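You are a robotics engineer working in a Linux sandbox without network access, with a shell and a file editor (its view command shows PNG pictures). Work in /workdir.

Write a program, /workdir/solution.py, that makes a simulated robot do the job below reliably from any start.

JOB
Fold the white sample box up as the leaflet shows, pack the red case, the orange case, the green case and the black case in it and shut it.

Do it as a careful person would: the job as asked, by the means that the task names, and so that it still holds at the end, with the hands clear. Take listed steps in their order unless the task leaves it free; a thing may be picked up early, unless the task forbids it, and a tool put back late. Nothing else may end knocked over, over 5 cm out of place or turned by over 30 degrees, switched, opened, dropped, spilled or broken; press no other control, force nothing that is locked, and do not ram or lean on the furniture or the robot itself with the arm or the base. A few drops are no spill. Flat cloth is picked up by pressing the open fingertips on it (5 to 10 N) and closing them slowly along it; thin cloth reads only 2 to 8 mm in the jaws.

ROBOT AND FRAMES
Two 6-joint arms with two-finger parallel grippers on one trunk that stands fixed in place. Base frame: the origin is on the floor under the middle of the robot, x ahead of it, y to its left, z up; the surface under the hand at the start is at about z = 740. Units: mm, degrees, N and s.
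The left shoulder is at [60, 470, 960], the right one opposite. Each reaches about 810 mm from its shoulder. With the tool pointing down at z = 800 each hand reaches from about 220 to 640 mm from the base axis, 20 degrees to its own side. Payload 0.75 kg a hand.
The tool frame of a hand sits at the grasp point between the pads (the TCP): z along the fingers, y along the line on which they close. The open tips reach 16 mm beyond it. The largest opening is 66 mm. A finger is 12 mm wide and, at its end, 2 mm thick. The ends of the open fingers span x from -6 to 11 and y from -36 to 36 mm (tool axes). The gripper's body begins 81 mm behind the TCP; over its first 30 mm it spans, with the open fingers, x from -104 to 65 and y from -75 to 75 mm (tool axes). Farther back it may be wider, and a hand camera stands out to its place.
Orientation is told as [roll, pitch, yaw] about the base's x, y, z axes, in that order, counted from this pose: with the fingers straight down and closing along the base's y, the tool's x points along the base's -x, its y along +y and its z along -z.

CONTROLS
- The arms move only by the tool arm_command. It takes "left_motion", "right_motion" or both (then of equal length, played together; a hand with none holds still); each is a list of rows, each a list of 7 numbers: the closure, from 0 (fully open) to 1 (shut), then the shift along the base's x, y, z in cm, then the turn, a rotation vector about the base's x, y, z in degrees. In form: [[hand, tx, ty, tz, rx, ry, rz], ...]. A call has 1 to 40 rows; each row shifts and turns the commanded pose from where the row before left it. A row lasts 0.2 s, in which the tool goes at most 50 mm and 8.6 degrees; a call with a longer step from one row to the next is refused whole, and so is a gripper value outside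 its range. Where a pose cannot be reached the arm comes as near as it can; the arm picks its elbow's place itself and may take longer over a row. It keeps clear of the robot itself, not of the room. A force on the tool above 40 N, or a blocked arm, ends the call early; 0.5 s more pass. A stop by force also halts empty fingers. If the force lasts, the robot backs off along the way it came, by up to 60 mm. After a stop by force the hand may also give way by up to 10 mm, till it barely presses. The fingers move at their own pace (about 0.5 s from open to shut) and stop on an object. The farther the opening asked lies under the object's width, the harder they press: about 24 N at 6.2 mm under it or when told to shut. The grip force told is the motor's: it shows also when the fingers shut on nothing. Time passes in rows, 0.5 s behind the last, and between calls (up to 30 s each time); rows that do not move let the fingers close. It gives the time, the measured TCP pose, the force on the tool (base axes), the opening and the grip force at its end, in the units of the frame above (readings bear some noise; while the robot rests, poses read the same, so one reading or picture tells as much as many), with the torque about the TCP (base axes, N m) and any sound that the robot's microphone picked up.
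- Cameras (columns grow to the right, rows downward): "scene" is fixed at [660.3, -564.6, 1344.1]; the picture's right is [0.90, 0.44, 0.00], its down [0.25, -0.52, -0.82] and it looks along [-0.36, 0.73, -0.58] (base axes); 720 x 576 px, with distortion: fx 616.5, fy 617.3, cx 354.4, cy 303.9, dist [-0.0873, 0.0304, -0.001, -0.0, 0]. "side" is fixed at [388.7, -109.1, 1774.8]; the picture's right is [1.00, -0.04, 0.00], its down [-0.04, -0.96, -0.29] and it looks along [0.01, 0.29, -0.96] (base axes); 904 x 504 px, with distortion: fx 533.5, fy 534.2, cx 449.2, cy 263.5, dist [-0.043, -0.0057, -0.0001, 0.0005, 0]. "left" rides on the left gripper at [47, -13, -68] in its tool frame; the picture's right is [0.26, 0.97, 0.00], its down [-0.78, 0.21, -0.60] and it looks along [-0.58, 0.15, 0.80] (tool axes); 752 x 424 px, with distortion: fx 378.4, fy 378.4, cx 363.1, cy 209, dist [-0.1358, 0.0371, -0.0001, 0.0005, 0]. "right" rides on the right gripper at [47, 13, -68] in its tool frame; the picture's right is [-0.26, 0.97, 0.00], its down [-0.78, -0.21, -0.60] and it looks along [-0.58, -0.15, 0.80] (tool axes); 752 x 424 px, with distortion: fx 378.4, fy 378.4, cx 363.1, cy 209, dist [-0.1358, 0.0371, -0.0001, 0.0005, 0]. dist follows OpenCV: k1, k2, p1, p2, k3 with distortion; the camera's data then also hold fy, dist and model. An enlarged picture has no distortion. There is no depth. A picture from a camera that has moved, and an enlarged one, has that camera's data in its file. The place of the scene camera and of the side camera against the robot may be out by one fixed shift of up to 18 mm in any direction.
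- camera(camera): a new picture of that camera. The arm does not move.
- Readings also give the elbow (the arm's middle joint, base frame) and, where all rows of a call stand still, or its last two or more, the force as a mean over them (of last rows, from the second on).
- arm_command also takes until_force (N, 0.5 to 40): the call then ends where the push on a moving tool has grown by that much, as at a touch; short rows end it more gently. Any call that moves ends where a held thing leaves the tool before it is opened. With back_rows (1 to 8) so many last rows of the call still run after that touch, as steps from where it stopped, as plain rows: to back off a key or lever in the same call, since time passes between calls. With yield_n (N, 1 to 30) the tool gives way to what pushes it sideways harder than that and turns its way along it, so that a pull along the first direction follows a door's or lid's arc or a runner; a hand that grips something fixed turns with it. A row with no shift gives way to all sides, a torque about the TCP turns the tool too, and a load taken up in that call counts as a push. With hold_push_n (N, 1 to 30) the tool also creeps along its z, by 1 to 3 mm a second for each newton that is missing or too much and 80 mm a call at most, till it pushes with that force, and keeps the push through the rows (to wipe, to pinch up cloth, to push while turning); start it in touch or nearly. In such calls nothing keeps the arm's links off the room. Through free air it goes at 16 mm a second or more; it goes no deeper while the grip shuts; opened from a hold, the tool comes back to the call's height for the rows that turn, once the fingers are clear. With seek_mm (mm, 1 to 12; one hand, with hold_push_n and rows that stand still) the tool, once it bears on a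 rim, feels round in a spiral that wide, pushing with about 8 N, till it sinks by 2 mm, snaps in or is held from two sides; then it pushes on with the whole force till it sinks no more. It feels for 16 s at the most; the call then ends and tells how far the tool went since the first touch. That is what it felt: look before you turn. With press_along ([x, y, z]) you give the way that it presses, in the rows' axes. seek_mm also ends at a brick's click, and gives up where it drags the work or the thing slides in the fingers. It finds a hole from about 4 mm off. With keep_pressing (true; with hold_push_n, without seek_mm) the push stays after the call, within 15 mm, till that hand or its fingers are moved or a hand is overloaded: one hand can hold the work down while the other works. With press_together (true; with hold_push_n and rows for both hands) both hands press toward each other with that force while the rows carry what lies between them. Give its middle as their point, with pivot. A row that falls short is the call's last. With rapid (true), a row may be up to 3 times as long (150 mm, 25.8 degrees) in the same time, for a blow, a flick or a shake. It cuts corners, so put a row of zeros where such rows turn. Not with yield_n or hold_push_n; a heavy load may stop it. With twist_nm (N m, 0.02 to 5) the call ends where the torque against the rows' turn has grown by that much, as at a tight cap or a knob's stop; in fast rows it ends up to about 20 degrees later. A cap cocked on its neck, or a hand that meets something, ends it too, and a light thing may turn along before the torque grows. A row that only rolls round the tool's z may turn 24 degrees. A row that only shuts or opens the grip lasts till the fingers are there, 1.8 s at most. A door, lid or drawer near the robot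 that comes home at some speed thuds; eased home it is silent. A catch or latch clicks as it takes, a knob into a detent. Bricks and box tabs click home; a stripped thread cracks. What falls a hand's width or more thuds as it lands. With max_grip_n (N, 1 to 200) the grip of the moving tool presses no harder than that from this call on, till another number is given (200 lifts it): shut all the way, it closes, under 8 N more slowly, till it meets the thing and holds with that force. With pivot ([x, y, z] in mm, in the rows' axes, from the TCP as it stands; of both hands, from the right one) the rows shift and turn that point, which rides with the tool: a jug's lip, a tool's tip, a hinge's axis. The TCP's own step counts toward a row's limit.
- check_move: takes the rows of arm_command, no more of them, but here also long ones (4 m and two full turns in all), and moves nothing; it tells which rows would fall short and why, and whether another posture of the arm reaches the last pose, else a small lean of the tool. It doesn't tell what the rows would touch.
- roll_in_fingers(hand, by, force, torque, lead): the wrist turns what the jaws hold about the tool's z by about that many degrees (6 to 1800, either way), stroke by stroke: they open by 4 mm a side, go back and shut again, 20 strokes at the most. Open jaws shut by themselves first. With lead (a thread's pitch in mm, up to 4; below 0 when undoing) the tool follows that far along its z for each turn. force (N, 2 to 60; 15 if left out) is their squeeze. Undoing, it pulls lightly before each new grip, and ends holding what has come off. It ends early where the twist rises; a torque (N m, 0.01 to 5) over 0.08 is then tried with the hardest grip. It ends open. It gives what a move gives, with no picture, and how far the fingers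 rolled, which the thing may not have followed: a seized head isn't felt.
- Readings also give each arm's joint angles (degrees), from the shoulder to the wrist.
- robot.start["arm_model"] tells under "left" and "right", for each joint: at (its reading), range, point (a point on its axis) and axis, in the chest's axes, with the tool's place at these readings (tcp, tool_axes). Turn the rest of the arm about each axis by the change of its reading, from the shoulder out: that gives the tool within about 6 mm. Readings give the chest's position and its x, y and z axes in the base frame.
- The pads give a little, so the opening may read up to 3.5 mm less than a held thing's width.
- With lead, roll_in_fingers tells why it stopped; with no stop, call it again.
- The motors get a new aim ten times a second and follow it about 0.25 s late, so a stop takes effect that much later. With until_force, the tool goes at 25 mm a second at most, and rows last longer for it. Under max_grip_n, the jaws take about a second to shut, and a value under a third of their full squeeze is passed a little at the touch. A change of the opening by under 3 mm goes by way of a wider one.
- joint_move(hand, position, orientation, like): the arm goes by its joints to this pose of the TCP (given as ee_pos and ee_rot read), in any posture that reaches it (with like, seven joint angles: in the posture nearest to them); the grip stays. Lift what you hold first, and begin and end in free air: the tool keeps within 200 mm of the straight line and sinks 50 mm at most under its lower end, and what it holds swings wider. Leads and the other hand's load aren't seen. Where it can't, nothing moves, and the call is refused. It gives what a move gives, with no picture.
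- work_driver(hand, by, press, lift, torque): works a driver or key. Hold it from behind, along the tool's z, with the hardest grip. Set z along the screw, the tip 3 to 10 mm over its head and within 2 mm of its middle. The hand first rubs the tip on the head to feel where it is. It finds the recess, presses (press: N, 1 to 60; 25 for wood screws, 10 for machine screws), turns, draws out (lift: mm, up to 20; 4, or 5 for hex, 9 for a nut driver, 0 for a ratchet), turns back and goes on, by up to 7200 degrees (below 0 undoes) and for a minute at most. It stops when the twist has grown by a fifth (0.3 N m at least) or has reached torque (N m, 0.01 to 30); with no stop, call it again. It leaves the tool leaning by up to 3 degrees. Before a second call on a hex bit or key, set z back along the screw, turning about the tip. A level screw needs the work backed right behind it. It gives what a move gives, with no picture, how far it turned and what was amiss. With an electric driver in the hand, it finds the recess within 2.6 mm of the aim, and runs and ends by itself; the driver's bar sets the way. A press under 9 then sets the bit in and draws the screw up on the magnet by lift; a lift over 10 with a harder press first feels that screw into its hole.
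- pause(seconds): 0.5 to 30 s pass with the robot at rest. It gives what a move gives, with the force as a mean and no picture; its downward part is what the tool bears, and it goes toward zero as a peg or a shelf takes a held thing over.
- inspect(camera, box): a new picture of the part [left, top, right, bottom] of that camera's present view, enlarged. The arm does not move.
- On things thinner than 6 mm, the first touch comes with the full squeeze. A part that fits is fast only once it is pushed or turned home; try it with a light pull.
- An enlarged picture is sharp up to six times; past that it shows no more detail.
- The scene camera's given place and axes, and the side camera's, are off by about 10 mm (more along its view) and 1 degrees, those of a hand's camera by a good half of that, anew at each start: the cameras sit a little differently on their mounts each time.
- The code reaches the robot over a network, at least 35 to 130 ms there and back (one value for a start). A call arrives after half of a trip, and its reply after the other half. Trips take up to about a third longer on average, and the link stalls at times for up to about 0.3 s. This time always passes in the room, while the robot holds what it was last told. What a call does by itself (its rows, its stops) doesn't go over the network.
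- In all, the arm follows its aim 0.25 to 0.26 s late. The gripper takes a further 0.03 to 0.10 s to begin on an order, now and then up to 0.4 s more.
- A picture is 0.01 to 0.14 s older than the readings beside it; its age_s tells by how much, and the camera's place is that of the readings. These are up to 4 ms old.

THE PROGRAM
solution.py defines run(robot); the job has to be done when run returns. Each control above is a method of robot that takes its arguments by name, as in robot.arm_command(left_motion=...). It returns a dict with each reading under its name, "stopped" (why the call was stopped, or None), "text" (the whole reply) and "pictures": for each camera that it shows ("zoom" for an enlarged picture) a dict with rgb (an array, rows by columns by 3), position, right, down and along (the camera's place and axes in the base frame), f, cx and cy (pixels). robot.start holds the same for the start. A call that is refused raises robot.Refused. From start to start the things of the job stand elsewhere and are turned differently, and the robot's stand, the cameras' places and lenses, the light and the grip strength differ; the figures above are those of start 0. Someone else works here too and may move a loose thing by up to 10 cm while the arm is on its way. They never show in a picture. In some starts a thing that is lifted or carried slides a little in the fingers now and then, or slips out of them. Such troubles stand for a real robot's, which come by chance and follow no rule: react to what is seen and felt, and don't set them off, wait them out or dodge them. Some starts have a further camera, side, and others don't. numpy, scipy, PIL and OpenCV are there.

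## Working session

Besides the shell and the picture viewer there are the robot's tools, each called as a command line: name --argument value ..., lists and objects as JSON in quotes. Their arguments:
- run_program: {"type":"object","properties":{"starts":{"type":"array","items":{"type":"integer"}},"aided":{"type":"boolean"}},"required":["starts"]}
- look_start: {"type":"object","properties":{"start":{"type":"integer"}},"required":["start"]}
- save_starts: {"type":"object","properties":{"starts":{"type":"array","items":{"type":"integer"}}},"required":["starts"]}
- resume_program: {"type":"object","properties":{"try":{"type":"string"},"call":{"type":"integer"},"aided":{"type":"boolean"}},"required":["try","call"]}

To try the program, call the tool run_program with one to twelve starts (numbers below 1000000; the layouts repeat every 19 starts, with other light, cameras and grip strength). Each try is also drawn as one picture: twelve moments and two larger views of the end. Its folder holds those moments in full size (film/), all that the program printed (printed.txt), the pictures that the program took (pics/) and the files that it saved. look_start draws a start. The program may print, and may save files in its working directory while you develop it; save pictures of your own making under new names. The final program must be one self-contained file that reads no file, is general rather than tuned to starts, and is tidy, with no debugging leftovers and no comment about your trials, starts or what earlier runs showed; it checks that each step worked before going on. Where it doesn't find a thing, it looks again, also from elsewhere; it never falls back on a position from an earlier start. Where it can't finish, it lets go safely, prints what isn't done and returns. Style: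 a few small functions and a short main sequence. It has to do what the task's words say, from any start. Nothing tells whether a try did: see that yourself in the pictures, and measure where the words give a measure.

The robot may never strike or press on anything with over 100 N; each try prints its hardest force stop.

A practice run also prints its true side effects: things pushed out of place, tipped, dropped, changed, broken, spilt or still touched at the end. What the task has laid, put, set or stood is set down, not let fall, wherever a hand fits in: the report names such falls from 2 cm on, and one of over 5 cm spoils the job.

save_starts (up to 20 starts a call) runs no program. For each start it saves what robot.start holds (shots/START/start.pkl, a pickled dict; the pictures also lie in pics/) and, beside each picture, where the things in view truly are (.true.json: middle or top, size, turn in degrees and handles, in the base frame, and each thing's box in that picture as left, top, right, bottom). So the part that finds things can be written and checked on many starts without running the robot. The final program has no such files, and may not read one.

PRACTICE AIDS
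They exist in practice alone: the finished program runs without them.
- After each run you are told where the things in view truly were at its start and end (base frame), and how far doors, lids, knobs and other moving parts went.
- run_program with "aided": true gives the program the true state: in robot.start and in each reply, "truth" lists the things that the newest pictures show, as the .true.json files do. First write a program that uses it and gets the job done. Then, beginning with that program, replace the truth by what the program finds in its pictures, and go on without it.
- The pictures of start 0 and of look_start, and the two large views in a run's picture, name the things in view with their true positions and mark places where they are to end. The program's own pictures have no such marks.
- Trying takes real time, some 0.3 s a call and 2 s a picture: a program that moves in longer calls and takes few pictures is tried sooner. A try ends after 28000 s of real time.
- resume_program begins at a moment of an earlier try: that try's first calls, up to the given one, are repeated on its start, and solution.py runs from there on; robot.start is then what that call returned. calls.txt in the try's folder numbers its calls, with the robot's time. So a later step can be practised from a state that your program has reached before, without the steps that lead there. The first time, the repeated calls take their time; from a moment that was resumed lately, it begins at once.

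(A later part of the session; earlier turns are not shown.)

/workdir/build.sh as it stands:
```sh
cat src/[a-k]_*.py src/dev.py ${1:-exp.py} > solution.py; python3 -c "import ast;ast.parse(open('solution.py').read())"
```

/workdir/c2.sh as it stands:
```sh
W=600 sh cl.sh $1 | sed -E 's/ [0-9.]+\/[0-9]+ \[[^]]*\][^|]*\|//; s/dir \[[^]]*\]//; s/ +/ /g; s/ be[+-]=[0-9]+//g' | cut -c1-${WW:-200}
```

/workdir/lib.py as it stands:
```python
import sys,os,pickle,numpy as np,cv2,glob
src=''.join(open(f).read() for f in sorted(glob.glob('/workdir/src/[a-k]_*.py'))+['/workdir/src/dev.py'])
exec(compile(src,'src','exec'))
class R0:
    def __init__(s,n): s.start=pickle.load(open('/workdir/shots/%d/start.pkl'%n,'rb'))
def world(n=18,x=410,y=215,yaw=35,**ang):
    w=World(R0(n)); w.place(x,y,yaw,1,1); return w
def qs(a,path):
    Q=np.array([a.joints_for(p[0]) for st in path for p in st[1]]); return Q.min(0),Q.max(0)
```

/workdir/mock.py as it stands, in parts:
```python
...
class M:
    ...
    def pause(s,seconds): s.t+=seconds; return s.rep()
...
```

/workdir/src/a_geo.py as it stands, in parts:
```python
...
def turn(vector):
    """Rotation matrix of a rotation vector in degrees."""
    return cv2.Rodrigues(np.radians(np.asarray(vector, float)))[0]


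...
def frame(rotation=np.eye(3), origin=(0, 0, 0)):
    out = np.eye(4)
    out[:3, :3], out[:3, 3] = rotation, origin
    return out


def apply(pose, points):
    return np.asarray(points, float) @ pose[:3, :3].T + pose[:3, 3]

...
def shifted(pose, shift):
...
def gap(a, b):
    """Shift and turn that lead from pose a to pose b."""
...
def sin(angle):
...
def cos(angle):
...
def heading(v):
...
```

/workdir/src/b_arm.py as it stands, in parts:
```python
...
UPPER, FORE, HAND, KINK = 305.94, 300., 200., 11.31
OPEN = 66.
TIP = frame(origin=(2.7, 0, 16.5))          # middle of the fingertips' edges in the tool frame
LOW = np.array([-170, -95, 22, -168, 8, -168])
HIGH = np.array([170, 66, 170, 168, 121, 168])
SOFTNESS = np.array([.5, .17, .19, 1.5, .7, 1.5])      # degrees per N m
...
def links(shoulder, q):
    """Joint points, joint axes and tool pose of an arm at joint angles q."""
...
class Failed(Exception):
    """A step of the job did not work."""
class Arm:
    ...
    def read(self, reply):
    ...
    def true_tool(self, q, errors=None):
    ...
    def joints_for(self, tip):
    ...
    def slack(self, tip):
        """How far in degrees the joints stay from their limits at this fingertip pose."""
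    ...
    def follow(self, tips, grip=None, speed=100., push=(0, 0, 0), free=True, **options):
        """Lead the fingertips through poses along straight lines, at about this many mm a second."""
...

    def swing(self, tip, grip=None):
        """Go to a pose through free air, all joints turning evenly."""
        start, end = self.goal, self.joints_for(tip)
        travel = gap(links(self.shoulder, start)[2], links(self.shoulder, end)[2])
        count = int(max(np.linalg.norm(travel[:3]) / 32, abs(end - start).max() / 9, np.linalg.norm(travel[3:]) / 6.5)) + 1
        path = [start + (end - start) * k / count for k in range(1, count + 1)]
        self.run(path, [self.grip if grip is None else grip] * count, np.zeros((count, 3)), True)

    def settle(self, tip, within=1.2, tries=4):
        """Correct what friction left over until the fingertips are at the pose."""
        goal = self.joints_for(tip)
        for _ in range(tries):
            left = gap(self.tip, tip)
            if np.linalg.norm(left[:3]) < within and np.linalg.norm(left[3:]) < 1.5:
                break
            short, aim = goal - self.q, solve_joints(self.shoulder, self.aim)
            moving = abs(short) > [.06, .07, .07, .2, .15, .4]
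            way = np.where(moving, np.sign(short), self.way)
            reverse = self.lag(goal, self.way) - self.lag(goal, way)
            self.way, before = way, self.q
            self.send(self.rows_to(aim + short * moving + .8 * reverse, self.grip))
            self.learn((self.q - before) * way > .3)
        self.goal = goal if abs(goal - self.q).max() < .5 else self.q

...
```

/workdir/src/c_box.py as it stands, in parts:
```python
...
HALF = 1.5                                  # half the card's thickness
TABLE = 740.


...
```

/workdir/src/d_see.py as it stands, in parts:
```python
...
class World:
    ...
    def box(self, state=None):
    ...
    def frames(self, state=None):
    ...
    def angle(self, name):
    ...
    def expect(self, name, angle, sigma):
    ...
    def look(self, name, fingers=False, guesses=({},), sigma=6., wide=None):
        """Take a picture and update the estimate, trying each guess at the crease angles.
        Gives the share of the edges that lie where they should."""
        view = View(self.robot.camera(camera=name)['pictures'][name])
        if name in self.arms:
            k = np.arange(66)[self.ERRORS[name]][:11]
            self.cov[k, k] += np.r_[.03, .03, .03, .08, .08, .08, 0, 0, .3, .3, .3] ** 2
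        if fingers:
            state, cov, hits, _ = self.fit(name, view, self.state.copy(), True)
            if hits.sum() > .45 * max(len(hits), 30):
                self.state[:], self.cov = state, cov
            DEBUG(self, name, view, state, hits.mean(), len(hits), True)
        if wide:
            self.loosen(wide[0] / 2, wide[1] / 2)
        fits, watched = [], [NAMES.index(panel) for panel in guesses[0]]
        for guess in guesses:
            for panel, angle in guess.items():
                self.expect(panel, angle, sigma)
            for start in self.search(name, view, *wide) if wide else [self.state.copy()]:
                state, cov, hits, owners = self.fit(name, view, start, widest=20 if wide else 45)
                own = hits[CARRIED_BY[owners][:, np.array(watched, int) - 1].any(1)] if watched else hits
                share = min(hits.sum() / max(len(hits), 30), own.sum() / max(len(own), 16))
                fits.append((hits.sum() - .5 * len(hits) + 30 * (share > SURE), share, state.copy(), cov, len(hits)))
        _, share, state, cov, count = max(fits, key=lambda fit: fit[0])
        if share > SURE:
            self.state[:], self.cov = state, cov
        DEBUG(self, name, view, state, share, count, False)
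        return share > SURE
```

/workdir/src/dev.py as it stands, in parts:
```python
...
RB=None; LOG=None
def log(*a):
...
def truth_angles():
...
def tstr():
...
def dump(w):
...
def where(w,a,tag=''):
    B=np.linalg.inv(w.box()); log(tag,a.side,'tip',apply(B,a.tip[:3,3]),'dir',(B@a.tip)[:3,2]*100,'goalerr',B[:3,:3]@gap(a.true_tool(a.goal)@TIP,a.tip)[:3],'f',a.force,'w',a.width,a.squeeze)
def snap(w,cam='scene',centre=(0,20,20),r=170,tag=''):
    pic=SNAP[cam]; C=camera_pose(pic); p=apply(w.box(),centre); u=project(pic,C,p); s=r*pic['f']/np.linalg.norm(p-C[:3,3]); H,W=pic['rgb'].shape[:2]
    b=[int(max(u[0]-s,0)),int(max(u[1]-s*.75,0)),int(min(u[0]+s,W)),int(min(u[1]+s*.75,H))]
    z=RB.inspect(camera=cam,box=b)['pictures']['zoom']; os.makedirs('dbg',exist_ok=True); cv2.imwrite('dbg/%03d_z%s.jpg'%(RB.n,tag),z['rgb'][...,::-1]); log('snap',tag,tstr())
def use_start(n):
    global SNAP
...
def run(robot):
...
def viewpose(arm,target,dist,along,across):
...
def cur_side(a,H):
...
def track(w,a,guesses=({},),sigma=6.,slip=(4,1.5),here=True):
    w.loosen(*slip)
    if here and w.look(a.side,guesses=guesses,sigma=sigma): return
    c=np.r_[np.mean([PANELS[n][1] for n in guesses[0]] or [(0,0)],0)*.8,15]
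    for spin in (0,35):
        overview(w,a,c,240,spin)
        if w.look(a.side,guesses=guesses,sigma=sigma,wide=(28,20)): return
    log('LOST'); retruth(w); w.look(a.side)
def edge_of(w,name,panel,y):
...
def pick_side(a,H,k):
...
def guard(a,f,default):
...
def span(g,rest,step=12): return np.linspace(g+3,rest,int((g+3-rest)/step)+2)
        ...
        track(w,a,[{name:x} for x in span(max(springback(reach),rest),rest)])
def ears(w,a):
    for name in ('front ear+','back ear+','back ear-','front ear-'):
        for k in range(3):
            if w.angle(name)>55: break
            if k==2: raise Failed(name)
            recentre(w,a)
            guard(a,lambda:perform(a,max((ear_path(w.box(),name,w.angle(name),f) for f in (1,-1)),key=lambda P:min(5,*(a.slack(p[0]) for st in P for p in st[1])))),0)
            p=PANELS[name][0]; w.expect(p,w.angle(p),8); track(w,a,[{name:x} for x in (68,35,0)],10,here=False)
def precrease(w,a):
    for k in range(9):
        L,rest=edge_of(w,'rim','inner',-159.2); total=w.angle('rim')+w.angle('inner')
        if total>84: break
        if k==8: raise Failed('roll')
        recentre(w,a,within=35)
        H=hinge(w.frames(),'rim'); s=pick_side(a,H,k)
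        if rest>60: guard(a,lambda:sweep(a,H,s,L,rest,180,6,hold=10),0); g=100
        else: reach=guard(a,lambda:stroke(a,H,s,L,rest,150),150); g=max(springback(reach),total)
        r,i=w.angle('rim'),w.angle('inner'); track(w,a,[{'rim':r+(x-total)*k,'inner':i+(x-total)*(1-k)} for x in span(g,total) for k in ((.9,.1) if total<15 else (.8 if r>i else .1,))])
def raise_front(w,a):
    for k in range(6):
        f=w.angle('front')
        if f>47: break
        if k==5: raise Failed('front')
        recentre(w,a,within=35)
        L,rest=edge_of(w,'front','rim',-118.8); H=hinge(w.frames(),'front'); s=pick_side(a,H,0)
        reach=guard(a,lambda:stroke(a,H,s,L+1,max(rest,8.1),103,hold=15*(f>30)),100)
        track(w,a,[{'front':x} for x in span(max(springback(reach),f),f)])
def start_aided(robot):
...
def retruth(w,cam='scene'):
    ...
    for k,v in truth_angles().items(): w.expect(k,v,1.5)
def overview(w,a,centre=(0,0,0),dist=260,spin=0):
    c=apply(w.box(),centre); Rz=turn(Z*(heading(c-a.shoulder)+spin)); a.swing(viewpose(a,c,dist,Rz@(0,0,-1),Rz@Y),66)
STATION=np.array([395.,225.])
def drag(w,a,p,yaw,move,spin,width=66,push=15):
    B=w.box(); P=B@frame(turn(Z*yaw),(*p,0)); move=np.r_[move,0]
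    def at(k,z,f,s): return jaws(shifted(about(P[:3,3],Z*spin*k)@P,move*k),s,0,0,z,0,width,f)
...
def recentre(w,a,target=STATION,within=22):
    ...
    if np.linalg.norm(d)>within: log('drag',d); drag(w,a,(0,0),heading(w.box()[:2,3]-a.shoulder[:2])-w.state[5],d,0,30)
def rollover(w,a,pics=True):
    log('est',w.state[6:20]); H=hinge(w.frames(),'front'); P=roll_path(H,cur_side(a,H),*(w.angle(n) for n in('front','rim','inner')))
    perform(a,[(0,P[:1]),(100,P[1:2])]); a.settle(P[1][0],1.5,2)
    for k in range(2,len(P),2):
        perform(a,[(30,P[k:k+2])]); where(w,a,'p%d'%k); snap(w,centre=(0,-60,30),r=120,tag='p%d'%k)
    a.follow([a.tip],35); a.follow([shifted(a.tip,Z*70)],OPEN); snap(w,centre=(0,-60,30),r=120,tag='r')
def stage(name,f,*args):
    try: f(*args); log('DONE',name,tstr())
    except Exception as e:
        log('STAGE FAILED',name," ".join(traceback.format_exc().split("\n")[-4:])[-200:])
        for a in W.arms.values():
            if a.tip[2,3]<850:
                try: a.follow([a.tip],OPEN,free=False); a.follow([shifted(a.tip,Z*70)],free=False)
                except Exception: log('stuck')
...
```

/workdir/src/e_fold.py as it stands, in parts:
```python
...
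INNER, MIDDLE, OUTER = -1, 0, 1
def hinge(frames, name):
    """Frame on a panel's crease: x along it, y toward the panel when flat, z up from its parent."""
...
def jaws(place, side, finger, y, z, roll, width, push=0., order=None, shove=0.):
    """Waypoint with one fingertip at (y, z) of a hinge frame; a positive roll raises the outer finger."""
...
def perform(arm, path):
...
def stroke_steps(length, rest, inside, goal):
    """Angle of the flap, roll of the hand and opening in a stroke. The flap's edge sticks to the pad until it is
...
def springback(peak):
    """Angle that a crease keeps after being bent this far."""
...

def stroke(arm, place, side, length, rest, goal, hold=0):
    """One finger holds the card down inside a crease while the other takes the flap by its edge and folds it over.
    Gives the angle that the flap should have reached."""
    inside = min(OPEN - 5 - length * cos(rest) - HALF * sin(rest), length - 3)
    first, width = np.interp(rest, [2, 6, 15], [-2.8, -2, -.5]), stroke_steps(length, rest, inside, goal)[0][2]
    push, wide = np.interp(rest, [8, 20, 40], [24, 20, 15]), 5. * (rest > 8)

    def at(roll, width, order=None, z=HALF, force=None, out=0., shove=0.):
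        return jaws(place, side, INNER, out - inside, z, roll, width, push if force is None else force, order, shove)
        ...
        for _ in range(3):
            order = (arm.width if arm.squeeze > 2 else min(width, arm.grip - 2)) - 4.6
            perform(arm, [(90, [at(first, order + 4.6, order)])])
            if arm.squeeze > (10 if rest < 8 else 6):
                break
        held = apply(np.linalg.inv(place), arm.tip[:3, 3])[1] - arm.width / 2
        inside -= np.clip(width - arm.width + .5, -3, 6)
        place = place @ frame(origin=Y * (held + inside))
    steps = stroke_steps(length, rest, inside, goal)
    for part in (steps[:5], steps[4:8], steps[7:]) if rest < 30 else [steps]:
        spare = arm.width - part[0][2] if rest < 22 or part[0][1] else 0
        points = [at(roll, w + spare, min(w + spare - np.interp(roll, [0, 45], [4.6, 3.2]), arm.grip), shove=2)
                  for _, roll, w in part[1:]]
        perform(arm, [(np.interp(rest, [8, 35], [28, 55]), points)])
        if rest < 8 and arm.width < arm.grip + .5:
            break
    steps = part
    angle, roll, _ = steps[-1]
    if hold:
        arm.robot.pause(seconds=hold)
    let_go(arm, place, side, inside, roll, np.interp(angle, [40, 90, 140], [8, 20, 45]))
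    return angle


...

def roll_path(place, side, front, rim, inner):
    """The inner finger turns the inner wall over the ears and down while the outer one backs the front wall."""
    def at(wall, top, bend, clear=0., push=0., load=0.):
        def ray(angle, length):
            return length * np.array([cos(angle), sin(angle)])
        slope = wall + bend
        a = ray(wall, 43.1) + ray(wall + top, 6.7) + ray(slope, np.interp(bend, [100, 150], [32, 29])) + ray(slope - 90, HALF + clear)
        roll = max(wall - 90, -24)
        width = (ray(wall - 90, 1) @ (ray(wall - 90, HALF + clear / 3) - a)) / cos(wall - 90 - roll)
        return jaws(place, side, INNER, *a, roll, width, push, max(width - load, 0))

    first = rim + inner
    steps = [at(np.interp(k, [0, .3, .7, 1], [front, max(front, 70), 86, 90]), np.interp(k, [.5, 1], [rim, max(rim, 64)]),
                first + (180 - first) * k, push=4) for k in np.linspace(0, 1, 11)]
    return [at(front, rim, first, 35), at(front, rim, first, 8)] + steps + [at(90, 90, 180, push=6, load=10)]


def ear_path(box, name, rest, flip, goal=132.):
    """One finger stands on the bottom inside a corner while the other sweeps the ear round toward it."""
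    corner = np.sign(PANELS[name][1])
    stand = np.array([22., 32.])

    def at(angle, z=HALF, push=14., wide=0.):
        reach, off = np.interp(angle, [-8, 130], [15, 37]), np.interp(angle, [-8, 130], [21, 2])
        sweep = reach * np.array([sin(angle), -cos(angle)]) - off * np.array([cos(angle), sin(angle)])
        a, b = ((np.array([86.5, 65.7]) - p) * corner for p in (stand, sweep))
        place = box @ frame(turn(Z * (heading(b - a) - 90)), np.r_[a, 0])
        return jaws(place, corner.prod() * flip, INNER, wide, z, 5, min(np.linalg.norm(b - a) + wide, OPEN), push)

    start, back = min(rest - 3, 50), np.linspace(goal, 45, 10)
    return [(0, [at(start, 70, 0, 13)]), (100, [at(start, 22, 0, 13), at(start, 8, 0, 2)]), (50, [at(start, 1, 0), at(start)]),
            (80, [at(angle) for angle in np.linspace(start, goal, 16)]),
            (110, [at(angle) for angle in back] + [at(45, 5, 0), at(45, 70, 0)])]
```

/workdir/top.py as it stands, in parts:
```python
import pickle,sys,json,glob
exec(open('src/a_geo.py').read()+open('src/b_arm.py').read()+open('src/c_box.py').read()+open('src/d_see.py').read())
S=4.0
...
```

```bash
cd /workdir && ls v | head -80; ls runs | tail -30; cat mock.py; cat cl.sh; nproc; sh c2.sh runs/061_start18 | head -70
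```

```text
c00.png
c01.png
c02.png
c03.png
c04.png
c05.png
c06.png
c07.png
c08.png
c09.png
c10.png
c11.png
c12.png
c13.png
c14.png
c15.png
c16.png
c17.png
c18.png
c19.png
c20.png
c21.png
c22.png
c23.png
c24.png
c25.png
c26.png
c27.png
c28.png
c29.png
c30.png
c31.png
c32.png
c33.png
c34.png
c35.png
c36.png
c37.png
c38.png
c39.png
c40.png
c41.png
c42.png
c43.png
f_left.png
f_right.png
gleft0.png
gleft2.png
gright0.png
gright2.png
m.png
rect.png
scenes0.png
scenes1.png
scenes2.png
scenes3.png
037_start18
038_start18
039_start18
040_start18
041_start18
042_start18
043_start18
044_start18
045_start18
046_start18
047_start18
048_start18
049_start18
050_start10
050_start18
050_start37
050_start9
051_start18
052_start18
053_start18
054_start18
055_start18
056_start18
057_start18
058_start18
059_start10
059_start18
060_start10
061_start10
061_start18
"""Kinematic dry run of solution.py, to catch Python errors: python3 mock.py START"""
import sys,os,pickle,copy,numpy as np,cv2
n=int(sys.argv[1]); S=pickle.load(open('/workdir/shots/%d/start.pkl'%n,'rb')); os.makedirs('/tmp/mock',exist_ok=True); os.chdir('/tmp/mock')
G={}; exec(compile(open('/workdir/solution.py').read(),'solution.py','exec'),G)
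import json
class M:
    class Refused(Exception): pass
    def __init__(s):
        s.start=copy.copy(S); s.st={k:v for k,v in S.items() if k!='pictures'}; s.t=0; s.T={}
        s.truth=json.load(open('/workdir/shots/%d/pics/000_scene.true.json'%n))['things']; s.start['truth']=s.truth
        if len(sys.argv)>2:
            d=pickle.load(open('/workdir/runs/'+sys.argv[2],'rb'))
            for k in('left','right'): s.set(k,d['arms'][k]['aim'])
            s.start.update(s.st)
        for k in('left','right'):
            r,p,y=s.st[k+'_ee_rot']; t=G['turn']; s.T[k]=G['frame'](t(G['Z']*y)@t(G['Y']*p)@t(G['X']*r)@G['DOWN'],s.st[k+'_ee_pos'])
    def set(s,k,T):
        from scipy.spatial.transform import Rotation as R
        s.T[k]=T; s.st[k+'_ee_pos']=list(T[:3,3]); s.st[k+'_ee_rot']=list(R.from_matrix(T[:3,:3]@G['DOWN'].T).as_euler('xyz',degrees=True))
    def rep(s,**k): return dict(s.st,clock=s.t,stopped=None,text='chest axes\n',pictures={},truth=s.truth)|k
    def arm_command(s,**kw):
        for k in('left','right'):
            rows=kw.get(k+'_motion')
            if rows:
                assert 1<=len(rows)<=40; T=s.T[k]
                for r in rows:
                    assert 0<=r[0]<=1 and np.linalg.norm(r[1:4])<=5 and np.linalg.norm(r[4:])<=8.6 and np.isfinite(r).all(),r
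                    T=G['advance'](T,np.r_[np.array(r[1:4])*10,r[4:]])
                s.set(k,T); s.st[k+'_gripper_width']=min(66*(1-rows[-1][0])+3,66); s.st[k+'_gripper_force']=10.; m=len(rows)
        s.t+=.2*m+.6; return s.rep()
    def pause(s,seconds): s.t+=seconds; return s.rep()
    def camera(s,camera): return s.rep(pictures={camera:S['pictures'].get(camera,S['pictures']['scene'])})
    def inspect(s,camera,box): return s.rep(pictures={'zoom':S['pictures']['scene']})
G['World'].look=lambda s,name,fingers=False,guesses=({},),sigma=6.,**k:([s.expect(a,b,2) for a,b in guesses[0].items()],.9)[1]
G['ang']=G['ang']; G['run'](M()); L=open('log.txt').read().split('\n'); print('\n'.join(l[:160] for l in L[-int(os.environ.get('N',6)):]))
# compact log of the newest run (or of $1)
d=${1:-$(ls -dt runs/*/ | head -1)}; echo $d $(date +%T); grep -v fingers $d/log.txt | sed -E 's/ +/ /g; s/look left//; s/\(left hand\)//; s/\(the readings.*//; s/; the commanded.*//; s/planned/pl/' | awk '{ l=$0; if (l !~ /T\(|CKPT/) sub(/^\[[0-9]+ [0-9]+s\]/,"",l); if ($0 ~ /T\(|CKPT/) print l; else printf "%s;", l }' | cut -c1-${W:-330}
2
runs/061_start18 23:29:59
[2 2s] T(404 214 741 y31 t0) 
[4 5s] T(404 214 741 y31 t0) 
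[6 10s] T(404 214 741 y31 t0) 
[8 13s] T(404 214 741 y31 t0) 
[10 18s] T(404 214 741 y31 t0) 
 [-0.8 0.1 -0. 3.4 1. -4.3 0. -0.2 0. -1.3 -1.5 0.1 3.4 4.8 0.2 -0.2 0.2];[19 34s] T(403 219 742 y32 t0) s+=3
 !! stopped in row 9 : the held thing left the tool;[31 55s] T(398 216 741 y32 t0) s+=25
[40 72s] T(394 214 741 y32 t0) s+=54
[46 88s] T(395 214 741 y33 t0) s+=74
[55 104s] T(392 214 741 y31 t0) s+=74 s-=8
[65 123s] T(393 213 742 y31 t0) s+=74 s-=29
[73 139s] T(409 222 741 y31 t0) s+=73 s-=34
[79 156s] T(415 223 741 y31 t0) s+=73 s-=71
[85 172s] T(419 220 741 y31 t0) s+=73 s-=77 fe-=-6 be-=-6
 drag [-23.3 1.2];[92 182s] T(397 223 741 y30 t0) s+=73 s-=76 fe-=-6 be-=-6
[99 204s] T(393 228 742 y30 t0) s+=72 s-=76 fe+=68 fe-=-6 be-=-6
[106 225s] T(393 231 741 y31 t0) s+=72 s-=76 fe+=68 be-=-6
[113 250s] T(393 211 741 y18 t0) s+=72 s-=75 fe-=-6
[115 254s] T(393 211 741 y18 t0) s+=72 s-=75 fe-=-6
 LOST;[117 254s] T(393 211 741 y18 t0) s+=72 s-=75 fe-=-6
[124 278s] T(389 217 741 y18 t0) s+=72 s-=75 fe+=67 fe-=70
[126 283s] T(389 217 741 y18 t0) s+=72 s-=75 fe+=67 fe-=70
 LOST;[128 283s] T(389 217 741 y18 t0) s+=72 s-=75 fe+=67 fe-=70
 !! stopped in row 9 : the held thing left the tool;[139 306s] T(381 233 742 y17 t0) s+=72 s-=75 fe+=67 fe-=69 rim=10 in=-1
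[149 328s] T(380 236 742 y17 t0) s+=72 s-=75 fe+=67 fe-=69 rim=26 in=-1
[157 346s] T(379 240 742 y17 t0) s+=72 s-=75 fe+=67 fe-=69 rim=43 in=1
[164 363s] T(379 244 742 y17 t0) s+=71 s-=75 fe+=68 fe-=70 rim=78 in=2
 sweep 24.5 0.9 19.0 d -51;[172 392s] T(374 251 742 y17 t0) s+=70 s-=74 fe+=68 fe-=69 F=1 rim=94 in=2
[172 392s] DONE crease T(374 251 742 y17 t0) s+=70 s-=74 fe+=68 fe-=69 F=1 rim=94 in=2
 !! stopped in row 15 : the held thing left the tool;[182 412s] T(370 267 742 y17 t0) s+=70 s-=74 fe+=68 fe-=70 F=27 rim=95
[184 417s] T(370 267 742 y17 t0) s+=70 s-=74 fe+=68 fe-=70 F=27 rim=95
 drag [ 23.8 -42. ];[191 430s] T(392 226 741 y17 t0) s+=70 s-=74 fe+=68 fe-=69 F=26 rim=94
 !! stopped in row 20 : the held thing left the tool;[199 446s] T(388 237 742 y16 t0) s+=74 s-=77 fe+=71 fe-=74 F=45 rim=77
[201 450s] T(388 237 742 y16 t0) s+=74 s-=77 fe+=71 fe-=74 F=45 rim=77
[208 482s] T(383 244 742 y16 t0) s+=70 s-=70 fe+=87 fe-=87 F=60 rim=77 in=-1
[208 482s] DONE front T(383 244 742 y16 t0) s+=70 s-=70 fe+=87 fe-=87 F=60 rim=77 in=-1
 drag [-17.9 4.9];[215 493s] T(365 248 741 y17 t0) s+=70 s-=70 fe+=86 fe-=86 F=55 rim=77 in=-1
 est [69.9 70.5 66.7 74.5 67.3 66.3 54. 83.6 -6. -0.1 -0.1 0. 0.1 0. ]; p2 left tip [ 2.6 -74.2 38.9] goalerr [ 2.6 3.8 -12.6] f [ 12.8 -13. 4.1] w 41.0 1.7;[220 500s] snap p2 T(365 248 741 y17 t0) s+
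 p4 left tip [ 1.7 -62.8 35.7] goalerr [ 1.7 1.6 -3.7] f [ 10.1 -12.3 10.8] w 39.5 1.3;[222 502s] snap p4 T(365 248 741 y16 t0) s+=87 s-=87 fe+=131 fe-=129 F=74 rim=100 in=2
 p6 left tip [ 2.3 -60.8 37.6] goalerr [ 2.3 -1. 9. ] f [ 3.2 -4.8 27.5] w 36.3 8.7;[224 503s] snap p6 T(366 248 741 y16 t0) s+=89 s-=89 fe+=133 fe-=131 F=76 rim=99 in=4
 !! stopped in row 6 : the force on the tool passed its limit at 49 N ; STAGE FAILED roll }') <run_path>.Failed: the left arm was stopped in row 6 : the force on the tool passed its limit at 49 N ;[23
 case [413. -58.] (20.0, 20, np.float64(-4.000000000000007)) (0.0, 0, np.float64(176.0));[234 514s] look right T(360 269 741 y16 t0) s+=76 fe+=92 fe-=89 rim=93 in=1
[236 517s] look right T(360 269 741 y16 t0) s+=76 fe+=92 fe-=89 F=58 rim=93 in=1
[238 521s] look right T(360 269 741 y16 t0) s+=76 s-=78 fe+=92 fe-=89 in=1
 [-0.1 -0.3 0.5 -1.6 1.8 1.3 -0. 0.1 1.4 2.5 -0.7 -7.5 2.3 14.8 -0.3 -0.3 -0.2]; grip 45.1 29.9; STAGE FAILED pack File "solution.py", line 253, in run raise Failed(f'the {self.side} arm cannot reach 
[255 546s] DONE move T(500 52 742 y23 t0) s+=76 s-=79 fe+=91 fe-=86 F=58 rim=92 in=1
 !! stopped in row 11 : the force on the tool passed its limit at 43 N ; FAIL the left arm was stopped in row 11 : the force on the tool passed its limit at 43 N ;[258 551s] T(520 243 751 y57 t5) s-=6
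[260 558s] T(520 243 751 y57 t5) s-=61 fe-=88 bk=3 lid=1 w-=1
[262 573s] T(520 243 751 y57 t5) s-=61 fe-=88 rim=85 bk=3 lid=1 w-=1
 LOST;[264 573s] T(520 243 751 y57 t5) s-=61 fe-=88 rim=85 bk=3 lid=1 w-=1
[274 602s] T(509 247 742 y56 t0) s+=74 s-=61 fe-=88 w-=1
 !! stopped in row 3 : the force on the tool passed its limit at 40 N ; FAIL the left arm was stopped in row 3 : the force on the tool passed its limit at 40 N ;[278 607s] T(509 247 742 y56 t0) s+=74 
 !! stopped in row 3 : the force on the tool passed its limit at 40 N ; FAIL the left arm was stopped in row 3 : the force on the tool passed its limit at 40 N ;[284 615s] T(509 247 742 y56 t0) s+=74 
 !! stopped in row 3 : the force on the tool passed its limit at 49 N ; FAIL the left arm was stopped in row 3 : the force on the tool passed its limit at 49 N ;[290 623s] T(509 248 742 y56 t0) s+=74 
 !! stopped in row 3 : the force on the tool passed its limit at 43 N ; FAIL the left arm was stopped in row 3 : the force on the tool passed its limit at 43 N ;[295 632s] T(509 248 742 y56 t0) s+=74 
 !! stopped in row 3 : the force on the tool passed its limit at 50 N ; FAIL the left arm was stopped in row 3 : the force on the tool passed its limit at 50 N ;[301 642s] T(509 248 742 y56 t0) s+=74 
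 !! stopped in row 1 : the force on the tool passed its limit at 47 N ; FAIL the left arm was stopped in row 1 : the force on the tool passed its limit at 47 N ;[307 652s] T(508 248 742 y56 t0) s+=74 
[319 679s] T(510 248 742 y55 t0) s+=74 fe+=86 w+=3 w-=1
 !! stopped in row 1 : the force on the tool passed its limit at 40 N ; FAIL the left arm was stopped in row 1 : the force on the tool passed its limit at 40 N ;[327 689s] T(507 247 742 y55 t0) s+=73 
[337 715s] T(512 243 742 y56 t0) s+=73 fe+=86 w+=25 w-=1
 !! stopped in row 15 : the force on the tool passed its limit at 40 N ; FAIL the left arm was stopped in row 15 : the force on the tool passed its limit at 40 N ;[346 734s] T(517 223 742 y56 t0) s+=7
[355 757s] T(517 211 742 y57 t0) s+=73 s-=62 w+=36 w-=1 flap=1
[362 777s] T(522 199 742 y58 t0) s+=73 s-=62 w+=80 w-=1 flap=1
 sweep 14.2 0.1 27.0 d -39;[369 796s] T(525 195 742 y58 t0) s+=73 s-=62 w+=87 w-=1 flap=1
[378 816s] T(517 192 742 y59 t0) s+=73 s-=62 fe-=88 w+=87 w-=4 flap=1
[389 836s] T(512 193 742 y58 t0) s+=73 s-=62 fe-=88 w+=87 w-=36 flap=1
[396 854s] T(512 194 742 y58 t0) s+=73 s-=62 fe-=88 w+=87 w-=78 flap=1
 sweep 14.1 0.1 27.0 d -39;[403 874s] T(513 198 742 y58 t0) s+=73 s-=62 fe-=88 w+=87 w-=85 flap=1
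 sweep 14.2 0.0 23.0 d -39;[410 891s] T(516 201 742 y58 t0) s+=73 s-=62 fe-=88 w+=86 w-=87 flap=1
```

View /workdir/start0/pics/000_scene.png

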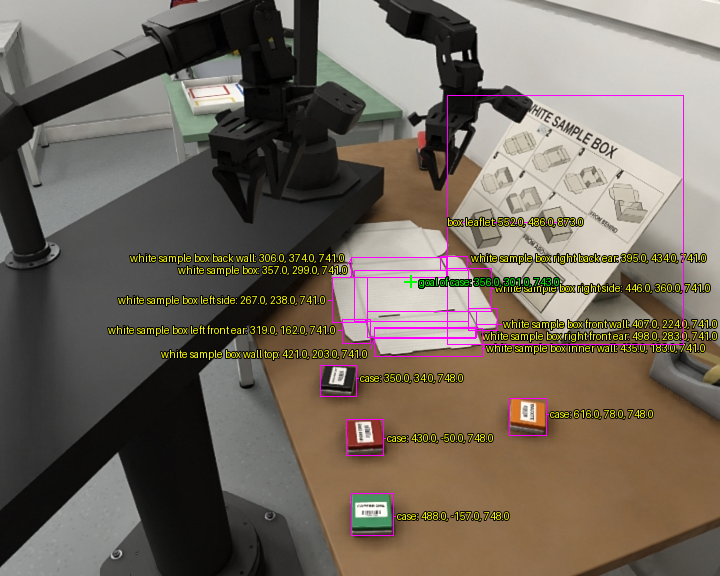

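```bash
cd /workdir && ls runs/061_start18/dbg | tr '\n' ' ' | cut -c1-900; echo; ls runs/061_start18/pics | grep -i zoom | head; cat mont.py; python3 mont.py v/m.png 2 0.8 runs/061_start18/dbg/220_zp2.jpg runs/061_start18/dbg/222_zp4.jpg $(ls runs/061_start10/dbg/*_zp2.jpg) $(ls runs/061_start10/dbg/*_zp6.jpg); cat runs/061_start18/pics/*zoom*.json | head -c 900
```

```text
002_left.jpg 004_left.jpg 006_left.jpg 008_left.jpg 010_left.jpg 019_left.jpg 031_left.jpg 040_left.jpg 046_left.jpg 055_left.jpg 065_left.jpg 073_left.jpg 079_left.jpg 085_left.jpg 092_left.jpg 099_left.jpg 106_left.jpg 113_left.jpg 115_left.jpg 117_left.jpg 124_left.jpg 126_left.jpg 128_left.jpg 139_left.jpg 149_left.jpg 157_left.jpg 164_left.jpg 172_left.jpg 182_left.jpg 184_left.jpg 191_left.jpg 199_left.jpg 201_left.jpg 208_left.jpg 215_left.jpg 220_zp2.jpg 222_zp4.jpg 224_zp6.jpg 230_end.jpg 234_right.jpg 236_right.jpg 238_right.jpg 255_left.jpg 258_left.jpg 260_left.jpg 262_left.jpg 264_left.jpg 274_left.jpg 278_left.jpg 284_left.jpg 290_left.jpg 295_left.jpg 301_left.jpg 307_left.jpg 319_left.jpg 327_left.jpg 337_left.jpg 346_left.jpg 355_left.jpg 362_left.jpg 369_left.jpg 378_left.jpg 389_left.jpg 396_left.jpg 403_left.jpg 410_left.jpg 413_right.jpg 415_right.jpg 417_right.jpg 

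260_zoom.json
260_zoom.png
262_zoom.json
262_zoom.png
264_zoom.json
264_zoom.png
import sys,cv2,numpy as np,os
# mont.py out cols scale files...
out,cols,sc=sys.argv[1],int(sys.argv[2]),float(sys.argv[3]); fs=sys.argv[4:]
ims=[cv2.imread(f) for f in fs]
ims=[cv2.resize(i,None,fx=sc,fy=sc,interpolation=cv2.INTER_AREA) for i in ims]
h=max(i.shape[0] for i in ims); w=max(i.shape[1] for i in ims)
W=np.zeros((h*((len(ims)+cols-1)//cols),w*cols,3),np.uint8)
for k,(i,f) in enumerate(zip(ims,fs)):
    cv2.putText(i,os.path.basename(f)[:-4],(4,14),0,0.5,(0,0,255),1)
    W[k//cols*h:k//cols*h+i.shape[0],k%cols*w:k%cols*w+i.shape[1]]=i
cv2.imwrite(out,W)
{"position": [605.9, -676.9, 1343.2], "right": [0.9519, 0.3063, 0.0], "down": [0.1752, -0.5444, -0.8203], "along": [-0.2513, 0.7809, -0.5719], "f": 3179.7, "cx": 202.1, "cy": 415.1, "age_s": 0.064}{"position": [605.9, -676.9, 1343.2], "right": [0.9519, 0.3063, 0.0], "down": [0.1752, -0.5444, -0.8203], "along": [-0.2513, 0.7809, -0.5719], "f": 3179.7, "cx": 202.1, "cy": 415.1, "age_s": 0.081}{"position": [605.9, -676.9, 1343.2], "right": [0.9519, 0.3063, 0.0], "down": [0.1752, -0.5444, -0.8203], "along": [-0.2513, 0.7809, -0.5719], "f": 3179.7, "cx": 202.1, "cy": 415.1, "age_s": 0.067}
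```

View /workdir/v/m.png

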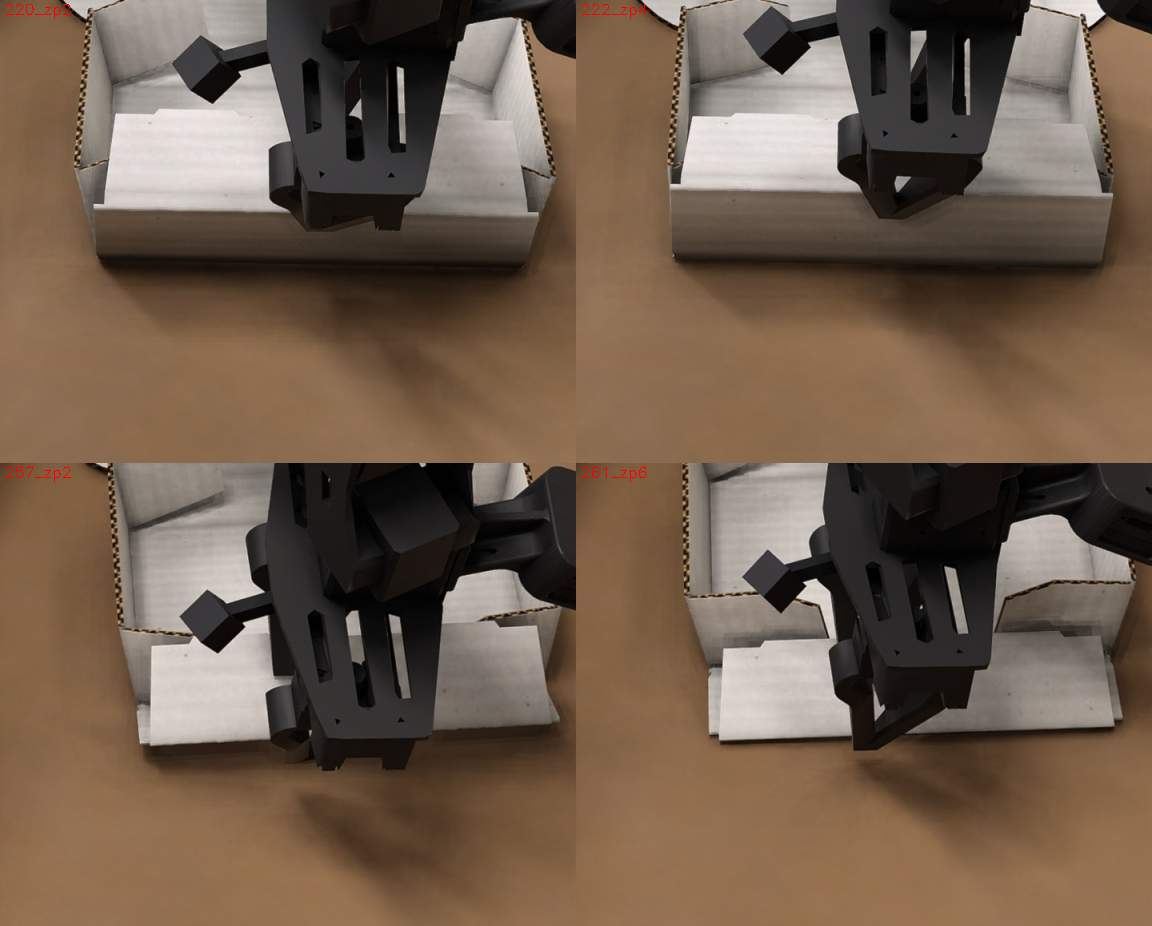

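```bash
cd /workdir && cp -r src src_bak1 && python3 - <<'E'
import re
def sub(f,a,b):
    s=open(f).read(); assert a in s,(f,a); open(f,'w').write(s.replace(a,b,1))
s=open('src/b_arm.py').read()
a=s[s.index('    def swing('):s.index('    def settle(')]
sub('src/b_arm.py',a,'''    def swing(self, tip, grip=None):
        """Go to a pose through free air: up over the box, across with all joints turning evenly, and down."""
        def above(pose):
            return self.joints_for(shifted(pose, Z * max(CLEAR - pose[2, 3], 0) * far))

        here = self.true_tool(self.goal) @ TIP
        far = np.linalg.norm(gap(here, tip) * [1, 1, 0, 1, 1, 1]) > 22
        stops, path, grips = [self.goal, above(here), above(tip), self.joints_for(tip)], [], []
        for leg, (start, end) in enumerate(zip(stops, stops[1:])):
            travel = gap(links(self.shoulder, start)[2], links(self.shoulder, end)[2])
            count = np.ceil(max(np.linalg.norm(travel[:3]) / 36, abs(end - start).max() / 10,
                                np.linalg.norm(travel[3:]) / 7.2, .1 * (leg == 1)) - .01)
            for share in np.arange(1, count + 1) / count:
                q = start + (end - start) * share
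                pose = self.true_tool(q) @ TIP
                path.append(above(pose) if leg == 1 and pose[2, 3] < CLEAR - 3 else q)
                grips.append(self.grip if grip is None or leg == 0 else grip)
        self.run(path, grips, np.zeros((len(path), 3)), True)

''')
sub('src/b_arm.py',"OPEN = 66.\n","OPEN = 66.\nTABLE = 740.\nCLEAR = TABLE + 95                          # fingertips this high pass over every fold of the open box\n")
sub('src/c_box.py',"TABLE = 740.\n","")
s=open('src/e_fold.py').read()
a=s[s.index('def stroke(arm'):s.index("    steps = stroke_steps(length, rest, inside, goal)\n    for part")]
sub('src/e_fold.py',a,'''def stroke(arm, place, side, length, rest, goal, hold=0, strip=None):
    """One finger holds the card down inside a crease (within a strip beside it, if one is given) while the other
    takes the flap by its edge and folds it over. Gives the angle that the flap should have reached."""
    wanted = np.mean(strip) if strip else min(OPEN - 5 - length * cos(rest) - HALF * sin(rest), length - 3)
    width = stroke_steps(length, rest, wanted, goal)[0][2]
    first, start = np.interp(rest, [2, 6, 15], [-170 / width, -120 / width, -.5]), min(width + 10, OPEN)
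    push, wide, inside = np.interp(rest, [8, 20, 40], [24, 20, 15]), 5. * (rest > 8), wanted

    def at(roll, width, order=None, z=HALF, force=None, out=0., shove=0.):
        return jaws(place, side, INNER, out - inside, z, roll, width, push if force is None else force, order, shove)

    perform(arm, [(0, [at(first, OPEN, z=65, force=0, out=wide)]),
                  (100, [at(first, OPEN, z=28, force=0, out=wide), at(first, start, z=9, force=0)])])
    arm.settle(at(first, start, z=9)[0], 1.2 if strip else 3., 2 if strip else 1)
    for attempt in range(4):
        perform(arm, [(50, [at(first, start, z=1, force=0), at(first, start, force=16)])])
        push += np.clip(17 - arm.force[2], -3, 12) * (attempt == 0)
        if rest >= 22:
            break
        for _ in range(3):
            order = (arm.width if arm.squeeze > 2 else min(width, arm.grip - 2)) - 4.6
            perform(arm, [(90, [at(first, order + 4.6, order)])])
            if arm.squeeze > (10 if rest < 8 else 6):
                break
        held = apply(np.linalg.inv(place), arm.tip[:3, 3])[1] - arm.width / 2
        inside -= np.clip(width - arm.width + .5, -3 - 3 * bool(strip), 6)
        place = place @ frame(origin=Y * (held + inside))
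        if strip: log('  strip held %.1f inside %.1f w %.1f sq %.0f'%(held,inside,arm.width,arm.squeeze))
        if not strip or strip[0] < inside < strip[1]:
            break
        lift, inside = [at(first, start), at(first, start, z=7, force=0)], wanted
        perform(arm, [(90, lift + [at(first, start, z=7, force=0)])])
        if attempt == 3:
            return rest
''')
sub('src/e_fold.py',"    if hold:\n        arm.robot.pause(seconds=hold)\n    let_go","    if hold and angle > goal - 25:\n        arm.robot.pause(seconds=hold)\n    let_go")
s=open('src/e_fold.py').read()
a=s[s.index('def roll_path('):s.index('def ear_path(')]
sub('src/e_fold.py',a,'''def roll_path(place, side, front, rim, inner):
    """The inner finger turns the inner wall over the ears and down while the outer one backs the front wall."""
    def at(slope, lift=0., push=0., load=0.):
        def ray(angle, length):
            return length * np.array([cos(angle), sin(angle)])
        wall = np.interp(slope, [first, max(first + 1, 175), 230], [front, 93, 90])
        top = np.interp(slope, [205, 270], [rim, max(rim, 70)])
        tip = ray(wall, 43.1) + ray(wall + top, 6.7) + ray(slope, 29) + ray(slope - 90, HALF)
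        outside = max(ray(wall, 43.1)[0], (ray(wall, 43.1) + ray(wall + top, 6.7))[0]) + HALF
        width = outside - tip[0] + np.interp(slope, [190, 215], [9, 0])
        return jaws(place, side, INNER, tip[0] + 2 * (slope < 175), tip[1] + lift, 0, width, push, max(width - load, 0))

    first = front + rim + inner
    return [at(first, 25), at(first, 7)] + [at(slope) for slope in np.linspace(first, 270, 12)] + \\
        [at(270, load=10), at(270, -5, push=12, load=10)]


''')
s=open('src/dev.py').read()
def rep(name,new,nxt):
    global s
    s=s[:s.index('def %s('%name)]+new+s[s.index(nxt,s.index('def %s('%name)+5):]
rep('fold','''def shadow(w,centre=(0,-40,20),r=150):
    pickle.dump((w.state,w.cov),open('dbg/%03d.pkl'%(RB.n+1),'wb')); snap(w,centre=centre,r=r,tag='s',quiet=True)
    pickle.dump((RB.last['pictures']['zoom'],RB.truth),open('dbg/%03d_pic.pkl'%RB.n,'wb'))
def fold(w,a,name,L,want,goal=146,n=8,x=0,centre=True,hold=10):
    for k in range(n+1):
        rest=w.angle(name)
        if rest>want-2*max(k-4,0): break
        if k==n: raise Failed(name)
        if centre: recentre(w,a)
        H=hinge(w.frames(),name)@frame(origin=X*x); s=pick_side(a,H,k)
        reach=guard(a,lambda:stroke(a,H,s,L,rest,goal,hold),goal)
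        track(w,a,[{name:x} for x in span(max(springback(reach)+6*(reach>goal-25),rest),rest)])
''','def ears')
rep('precrease','''def split(w):
    shadow(w); t=truth_angles()
    if 'rim' in t and 'inner' in t: w.expect('rim',t['rim'],2); w.expect('inner',t['inner'],2)
def precrease(w,a,want=68):
    for k in range(10):
        r,i=w.angle('rim'),w.angle('inner'); total=r+i
        if total>want: break
        if k==9: raise Failed('roll')
        recentre(w,a,within=35)
        if i<26 and r<15:
            H=hinge(w.frames(),'inner'); reach=guard(a,lambda:stroke(a,H,pick_side(a,H,k),40.4,i,150,strip=(.6,4.4)),150)
        else:
            name='rim' if r>i else 'inner'; L,rest=edge_of(w,name,'inner',-159.2); H=hinge(w.frames(),name)
            reach=guard(a,lambda:stroke(a,H,pick_side(a,H,k),L,rest,144),144)
        g=max(springback(reach),total)
        track(w,a,[{'rim':r+(x-total)*(r>max(i,15)),'inner':i+(x-total)*(r<=max(i,15))} for x in span(g,total)]); split(w)
''','def raise_front')
s=s.replace("track(w,a,[{'front':x} for x in span(max(springback(reach),f),f)])","track(w,a,[{'front':x} for x in span(max(springback(reach),f),f)]); split(w)")
s=s.replace("hold=15*(f>30))","hold=12)").replace("if f>47: break","if f>49-k: break")
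s=s.replace("def snap(w,cam='scene',centre=(0,20,20),r=170,tag=''):","def snap(w,cam='scene',centre=(0,20,20),r=170,tag='',quiet=False):").replace("cv2.imwrite('dbg/%03d_z%s.jpg'%(RB.n,tag),z['rgb'][...,::-1]); log('snap',tag,tstr())\ndef use_start","cv2.imwrite('dbg/%03d_z%s.jpg'%(RB.n,tag),z['rgb'][...,::-1]); quiet or log('snap',tag,tstr())\ndef use_start")
s=s.replace("track(w,a,[{name:x} for x in (68,35,0)],10,here=False)","shadow(w,(0,0,20),180); track(w,a,[{name:x} for x in (68,35,0)],10,here=False)")
rep('rollover','''def rollover(w,a):
    for n in range(3):
        log('est',w.state[6:20]); H=hinge(w.frames(),'front'); P=roll_path(H,cur_side(a,H),*(w.angle(n) for n in('front','rim','inner')))
        perform(a,[(0,P[:1]),(100,P[1:2])]); a.settle(P[1][0],1.5,2)
        try:
            for i,j in ((2,5),(5,7),(7,9),(9,11),(11,14),(14,15),(15,16)):
                perform(a,[(30,P[i:j])]); where(w,a,'p%d'%j); snap(w,centre=(0,-60,30),r=120,tag='p%d'%j)
        except Failed as e: log('FAIL',e)
        a.follow([a.tip],a.width+16,free=False); a.follow([shifted(a.tip,Z*80)],free=False); snap(w,centre=(0,-60,30),r=120,tag='r')
        t=truth_angles(); retruth(w); overview(w,a); w.look(a.side); t=truth_angles()|t; shadow(w)
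        if t['front']>84 and t['rim']+t['inner']>170: return True
        if t['front']<40: raise_front(w,a)
''','def stage')
rep('overview','''def overview(w,a,centre=(0,0,0),dist=260,spin=0):
    c=apply(w.box(),centre); Rz=turn(Z*heading(c-a.shoulder))
    T=[viewpose(a,c,dist,Rz@(sin(t),0,-cos(t)),Rz@turn(Z*spin)@Y) for t in (0,12,25,40)]
    T=[shifted(t,Z*max(CLEAR-t[2,3],0)) for t in T]; a.swing(next((t for t in T if a.slack(t)>2),T[-1]),66)
''','STATION=')
open('src/dev.py','w').write(s)
E
cat > exp.py <<'E'
def main(robot):
    w,a=start_aided(robot)
    fold(w,a,'side+',42.8,78); fold(w,a,'side-',42.8,78)
    ears(w,a); precrease(w,a); raise_front(w,a); recentre(w,a,STATION,30)
    if rollover(w,a): log('ROLLED')
E
sed -i 's/if share > SURE:\n            self.state/XX/' src/d_see.py
python3 - <<'E'
s=open('/workdir/src/d_see.py').read()
s=s.replace("share = min(hits.sum() / max(len(hits), 30), own.sum() / max(len(own), 16))","share = min(hits.sum() / max(len(hits), 30), own.sum() / max(len(own), 16) + .15)")
open('/workdir/src/d_see.py','w').write(s)
E
sh build.sh && mkdir -p /tmp/mock/dbg && N=30 python3 mock.py 10 | cut -c1-200
```

```text
[144 280s]   strip held -23.7 inside 8.5 w 51.1 sq 10
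[149 285s]   strip held -23.9 inside 8.5 w 51.1 sq 10
[154 291s]   strip held -23.9 inside 8.5 w 51.1 sq 10
[159 296s]   strip held -23.8 inside 8.5 w 51.1 sq 10
[169 306s]   strip held -24.0 inside 8.5 w 51.1 sq 10
[174 312s]   strip held -24.3 inside 8.5 w 51.1 sq 10
[179 317s]   strip held -24.3 inside 8.5 w 51.1 sq 10
[184 323s]   strip held -24.1 inside 8.5 w 51.1 sq 10
[194 333s]   strip held -24.1 inside 8.5 w 51.1 sq 10
[199 338s]   strip held -24.4 inside 8.5 w 51.1 sq 10
[204 344s]   strip held -24.5 inside 8.5 w 51.1 sq 10
[209 349s]   strip held -24.2 inside 8.5 w 51.1 sq 10
[219 360s]   strip held -24.1 inside 8.5 w 51.1 sq 10
[224 365s]   strip held -24.5 inside 8.5 w 51.1 sq 10
[229 370s]   strip held -24.5 inside 8.5 w 51.1 sq 10
[234 376s]   strip held -24.3 inside 8.5 w 51.1 sq 10
[244 386s]   strip held -24.1 inside 8.5 w 51.1 sq 10
[249 392s]   strip held -24.5 inside 8.5 w 51.1 sq 10
[254 397s]   strip held -24.5 inside 8.5 w 51.1 sq 10
[259 402s]   strip held -24.3 inside 8.5 w 51.1 sq 10
[269 413s]   strip held -24.1 inside 8.5 w 51.1 sq 10
[274 418s]   strip held -24.5 inside 8.5 w 51.1 sq 10
[279 424s]   strip held -24.5 inside 8.5 w 51.1 sq 10
[284 429s]   strip held -24.3 inside 8.5 w 51.1 sq 10
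[294 439s]   strip held -24.1 inside 8.5 w 51.1 sq 10
[299 445s]   strip held -24.5 inside 8.5 w 51.1 sq 10
[304 450s]   strip held -24.5 inside 8.5 w 51.1 sq 10
[309 456s]   strip held -24.3 inside 8.5 w 51.1 sq 10
[311 457s] ERR   File "solution.py", line 959, in precrease     if k==9: raise Failed('roll')              ^^^^^^^^^^^^^^^^^^^^ Failed: roll 
```

```bash
cd /workdir && sed -i "s/^G\['ang'\]=G\['ang'\]; /S0=G['stroke']; G['stroke']=lambda *a,**k:S0(*a,**{x:y for x,y in k.items() if x!='strip'}); /" mock.py && N=8 python3 mock.py 10 | cut -c1-200; python3 - <<'E'
from lib import *
w=world(10,395,225,40); a=w.arms['left']
for f,r,i in((58,5,72),(55,75,2)):
  H=hinge(w.frames(),'front'); P=roll_path(H,cur_side(a,H),f,r,i)
  for T,g,p in P:
    t=np.linalg.inv(w.box())@T; print(t[:3,3],round(g,1),round(a.slack(T),1),end=' | ')
  print()
E
```

```text
[4 11s] [0. 0. 0. 0. 0. 0. 0. 0. 0. 0. 0. 0. 0. 0. 0. 0. 0.]
[4 11s] drag [33.  1.]
[186 382s] ERR   File "solution.py", line 959, in precrease     if k==9: raise Failed('roll')              ^^^^^^^^^^^^^^^^^^^^ Failed: roll 

[  0.  -92.4  89.1] 29.9 28.8 | [  0.  -92.4  71.1] 29.9 27.3 | [  0.  -92.4  64.1] 29.9 26.7 | [ -0.  -82.   63.5] 34.1 28.5 | [  0.  -71.4  60.6] 37.1 30.0 | [  0.  -61.5  55.4] 39.6 31.1 | [  0.  -57.4  49.1] 40.4 31.1 | [  0.  -57.2  43. ] 37.3 30.5 | [  0.  -56.4  37.1] 31.1 30.0 | [  0.  -56.7  31.5] 26.8 29.3 | [  0.  -58.6  26.4] 23.7 28.4 | [  0.  -60.7  22. ] 19.7 27.6 | [  0.  -63.1  18.7] 14.8 26.9 | [  0.  -65.9  16.4] 9.3 26.2 | [  0.  -65.9  16.4] 0 26.2 | [  0.  -65.9  11.4] 0 25.6 | 
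[  0.  -89.7  88. ] 33.1 29.3 | [  0.  -89.7  70. ] 33.1 27.7 | [  0.  -89.7  63. ] 33.1 27.1 | [  0.  -79.7  61.7] 38.5 28.7 | [  0.  -69.8  57.8] 42.6 30.0 | [  0.  -60.2  51.7] 45.2 30.9 | [  0.  -54.5  44.9] 46.1 31.1 | [  0.  -54.5  38.7] 43.8 30.4 | [  0.  -53.7  32.7] 37.3 29.9 | [  0.  -54.5  27.4] 31.2 29.2 | [  0.  -57.1  22.8] 26.9 28.3 | [  0.  -59.7  19.2] 21.6 27.5 | [  0.  -62.6  16.9] 15.7 26.7 | [  0.  -65.8  15.8] 9.5 26.2 | [  0.  -65.8  15.8] 0 26.2 | [  0.  -65.8  10.8] 0 25.6 | 
```

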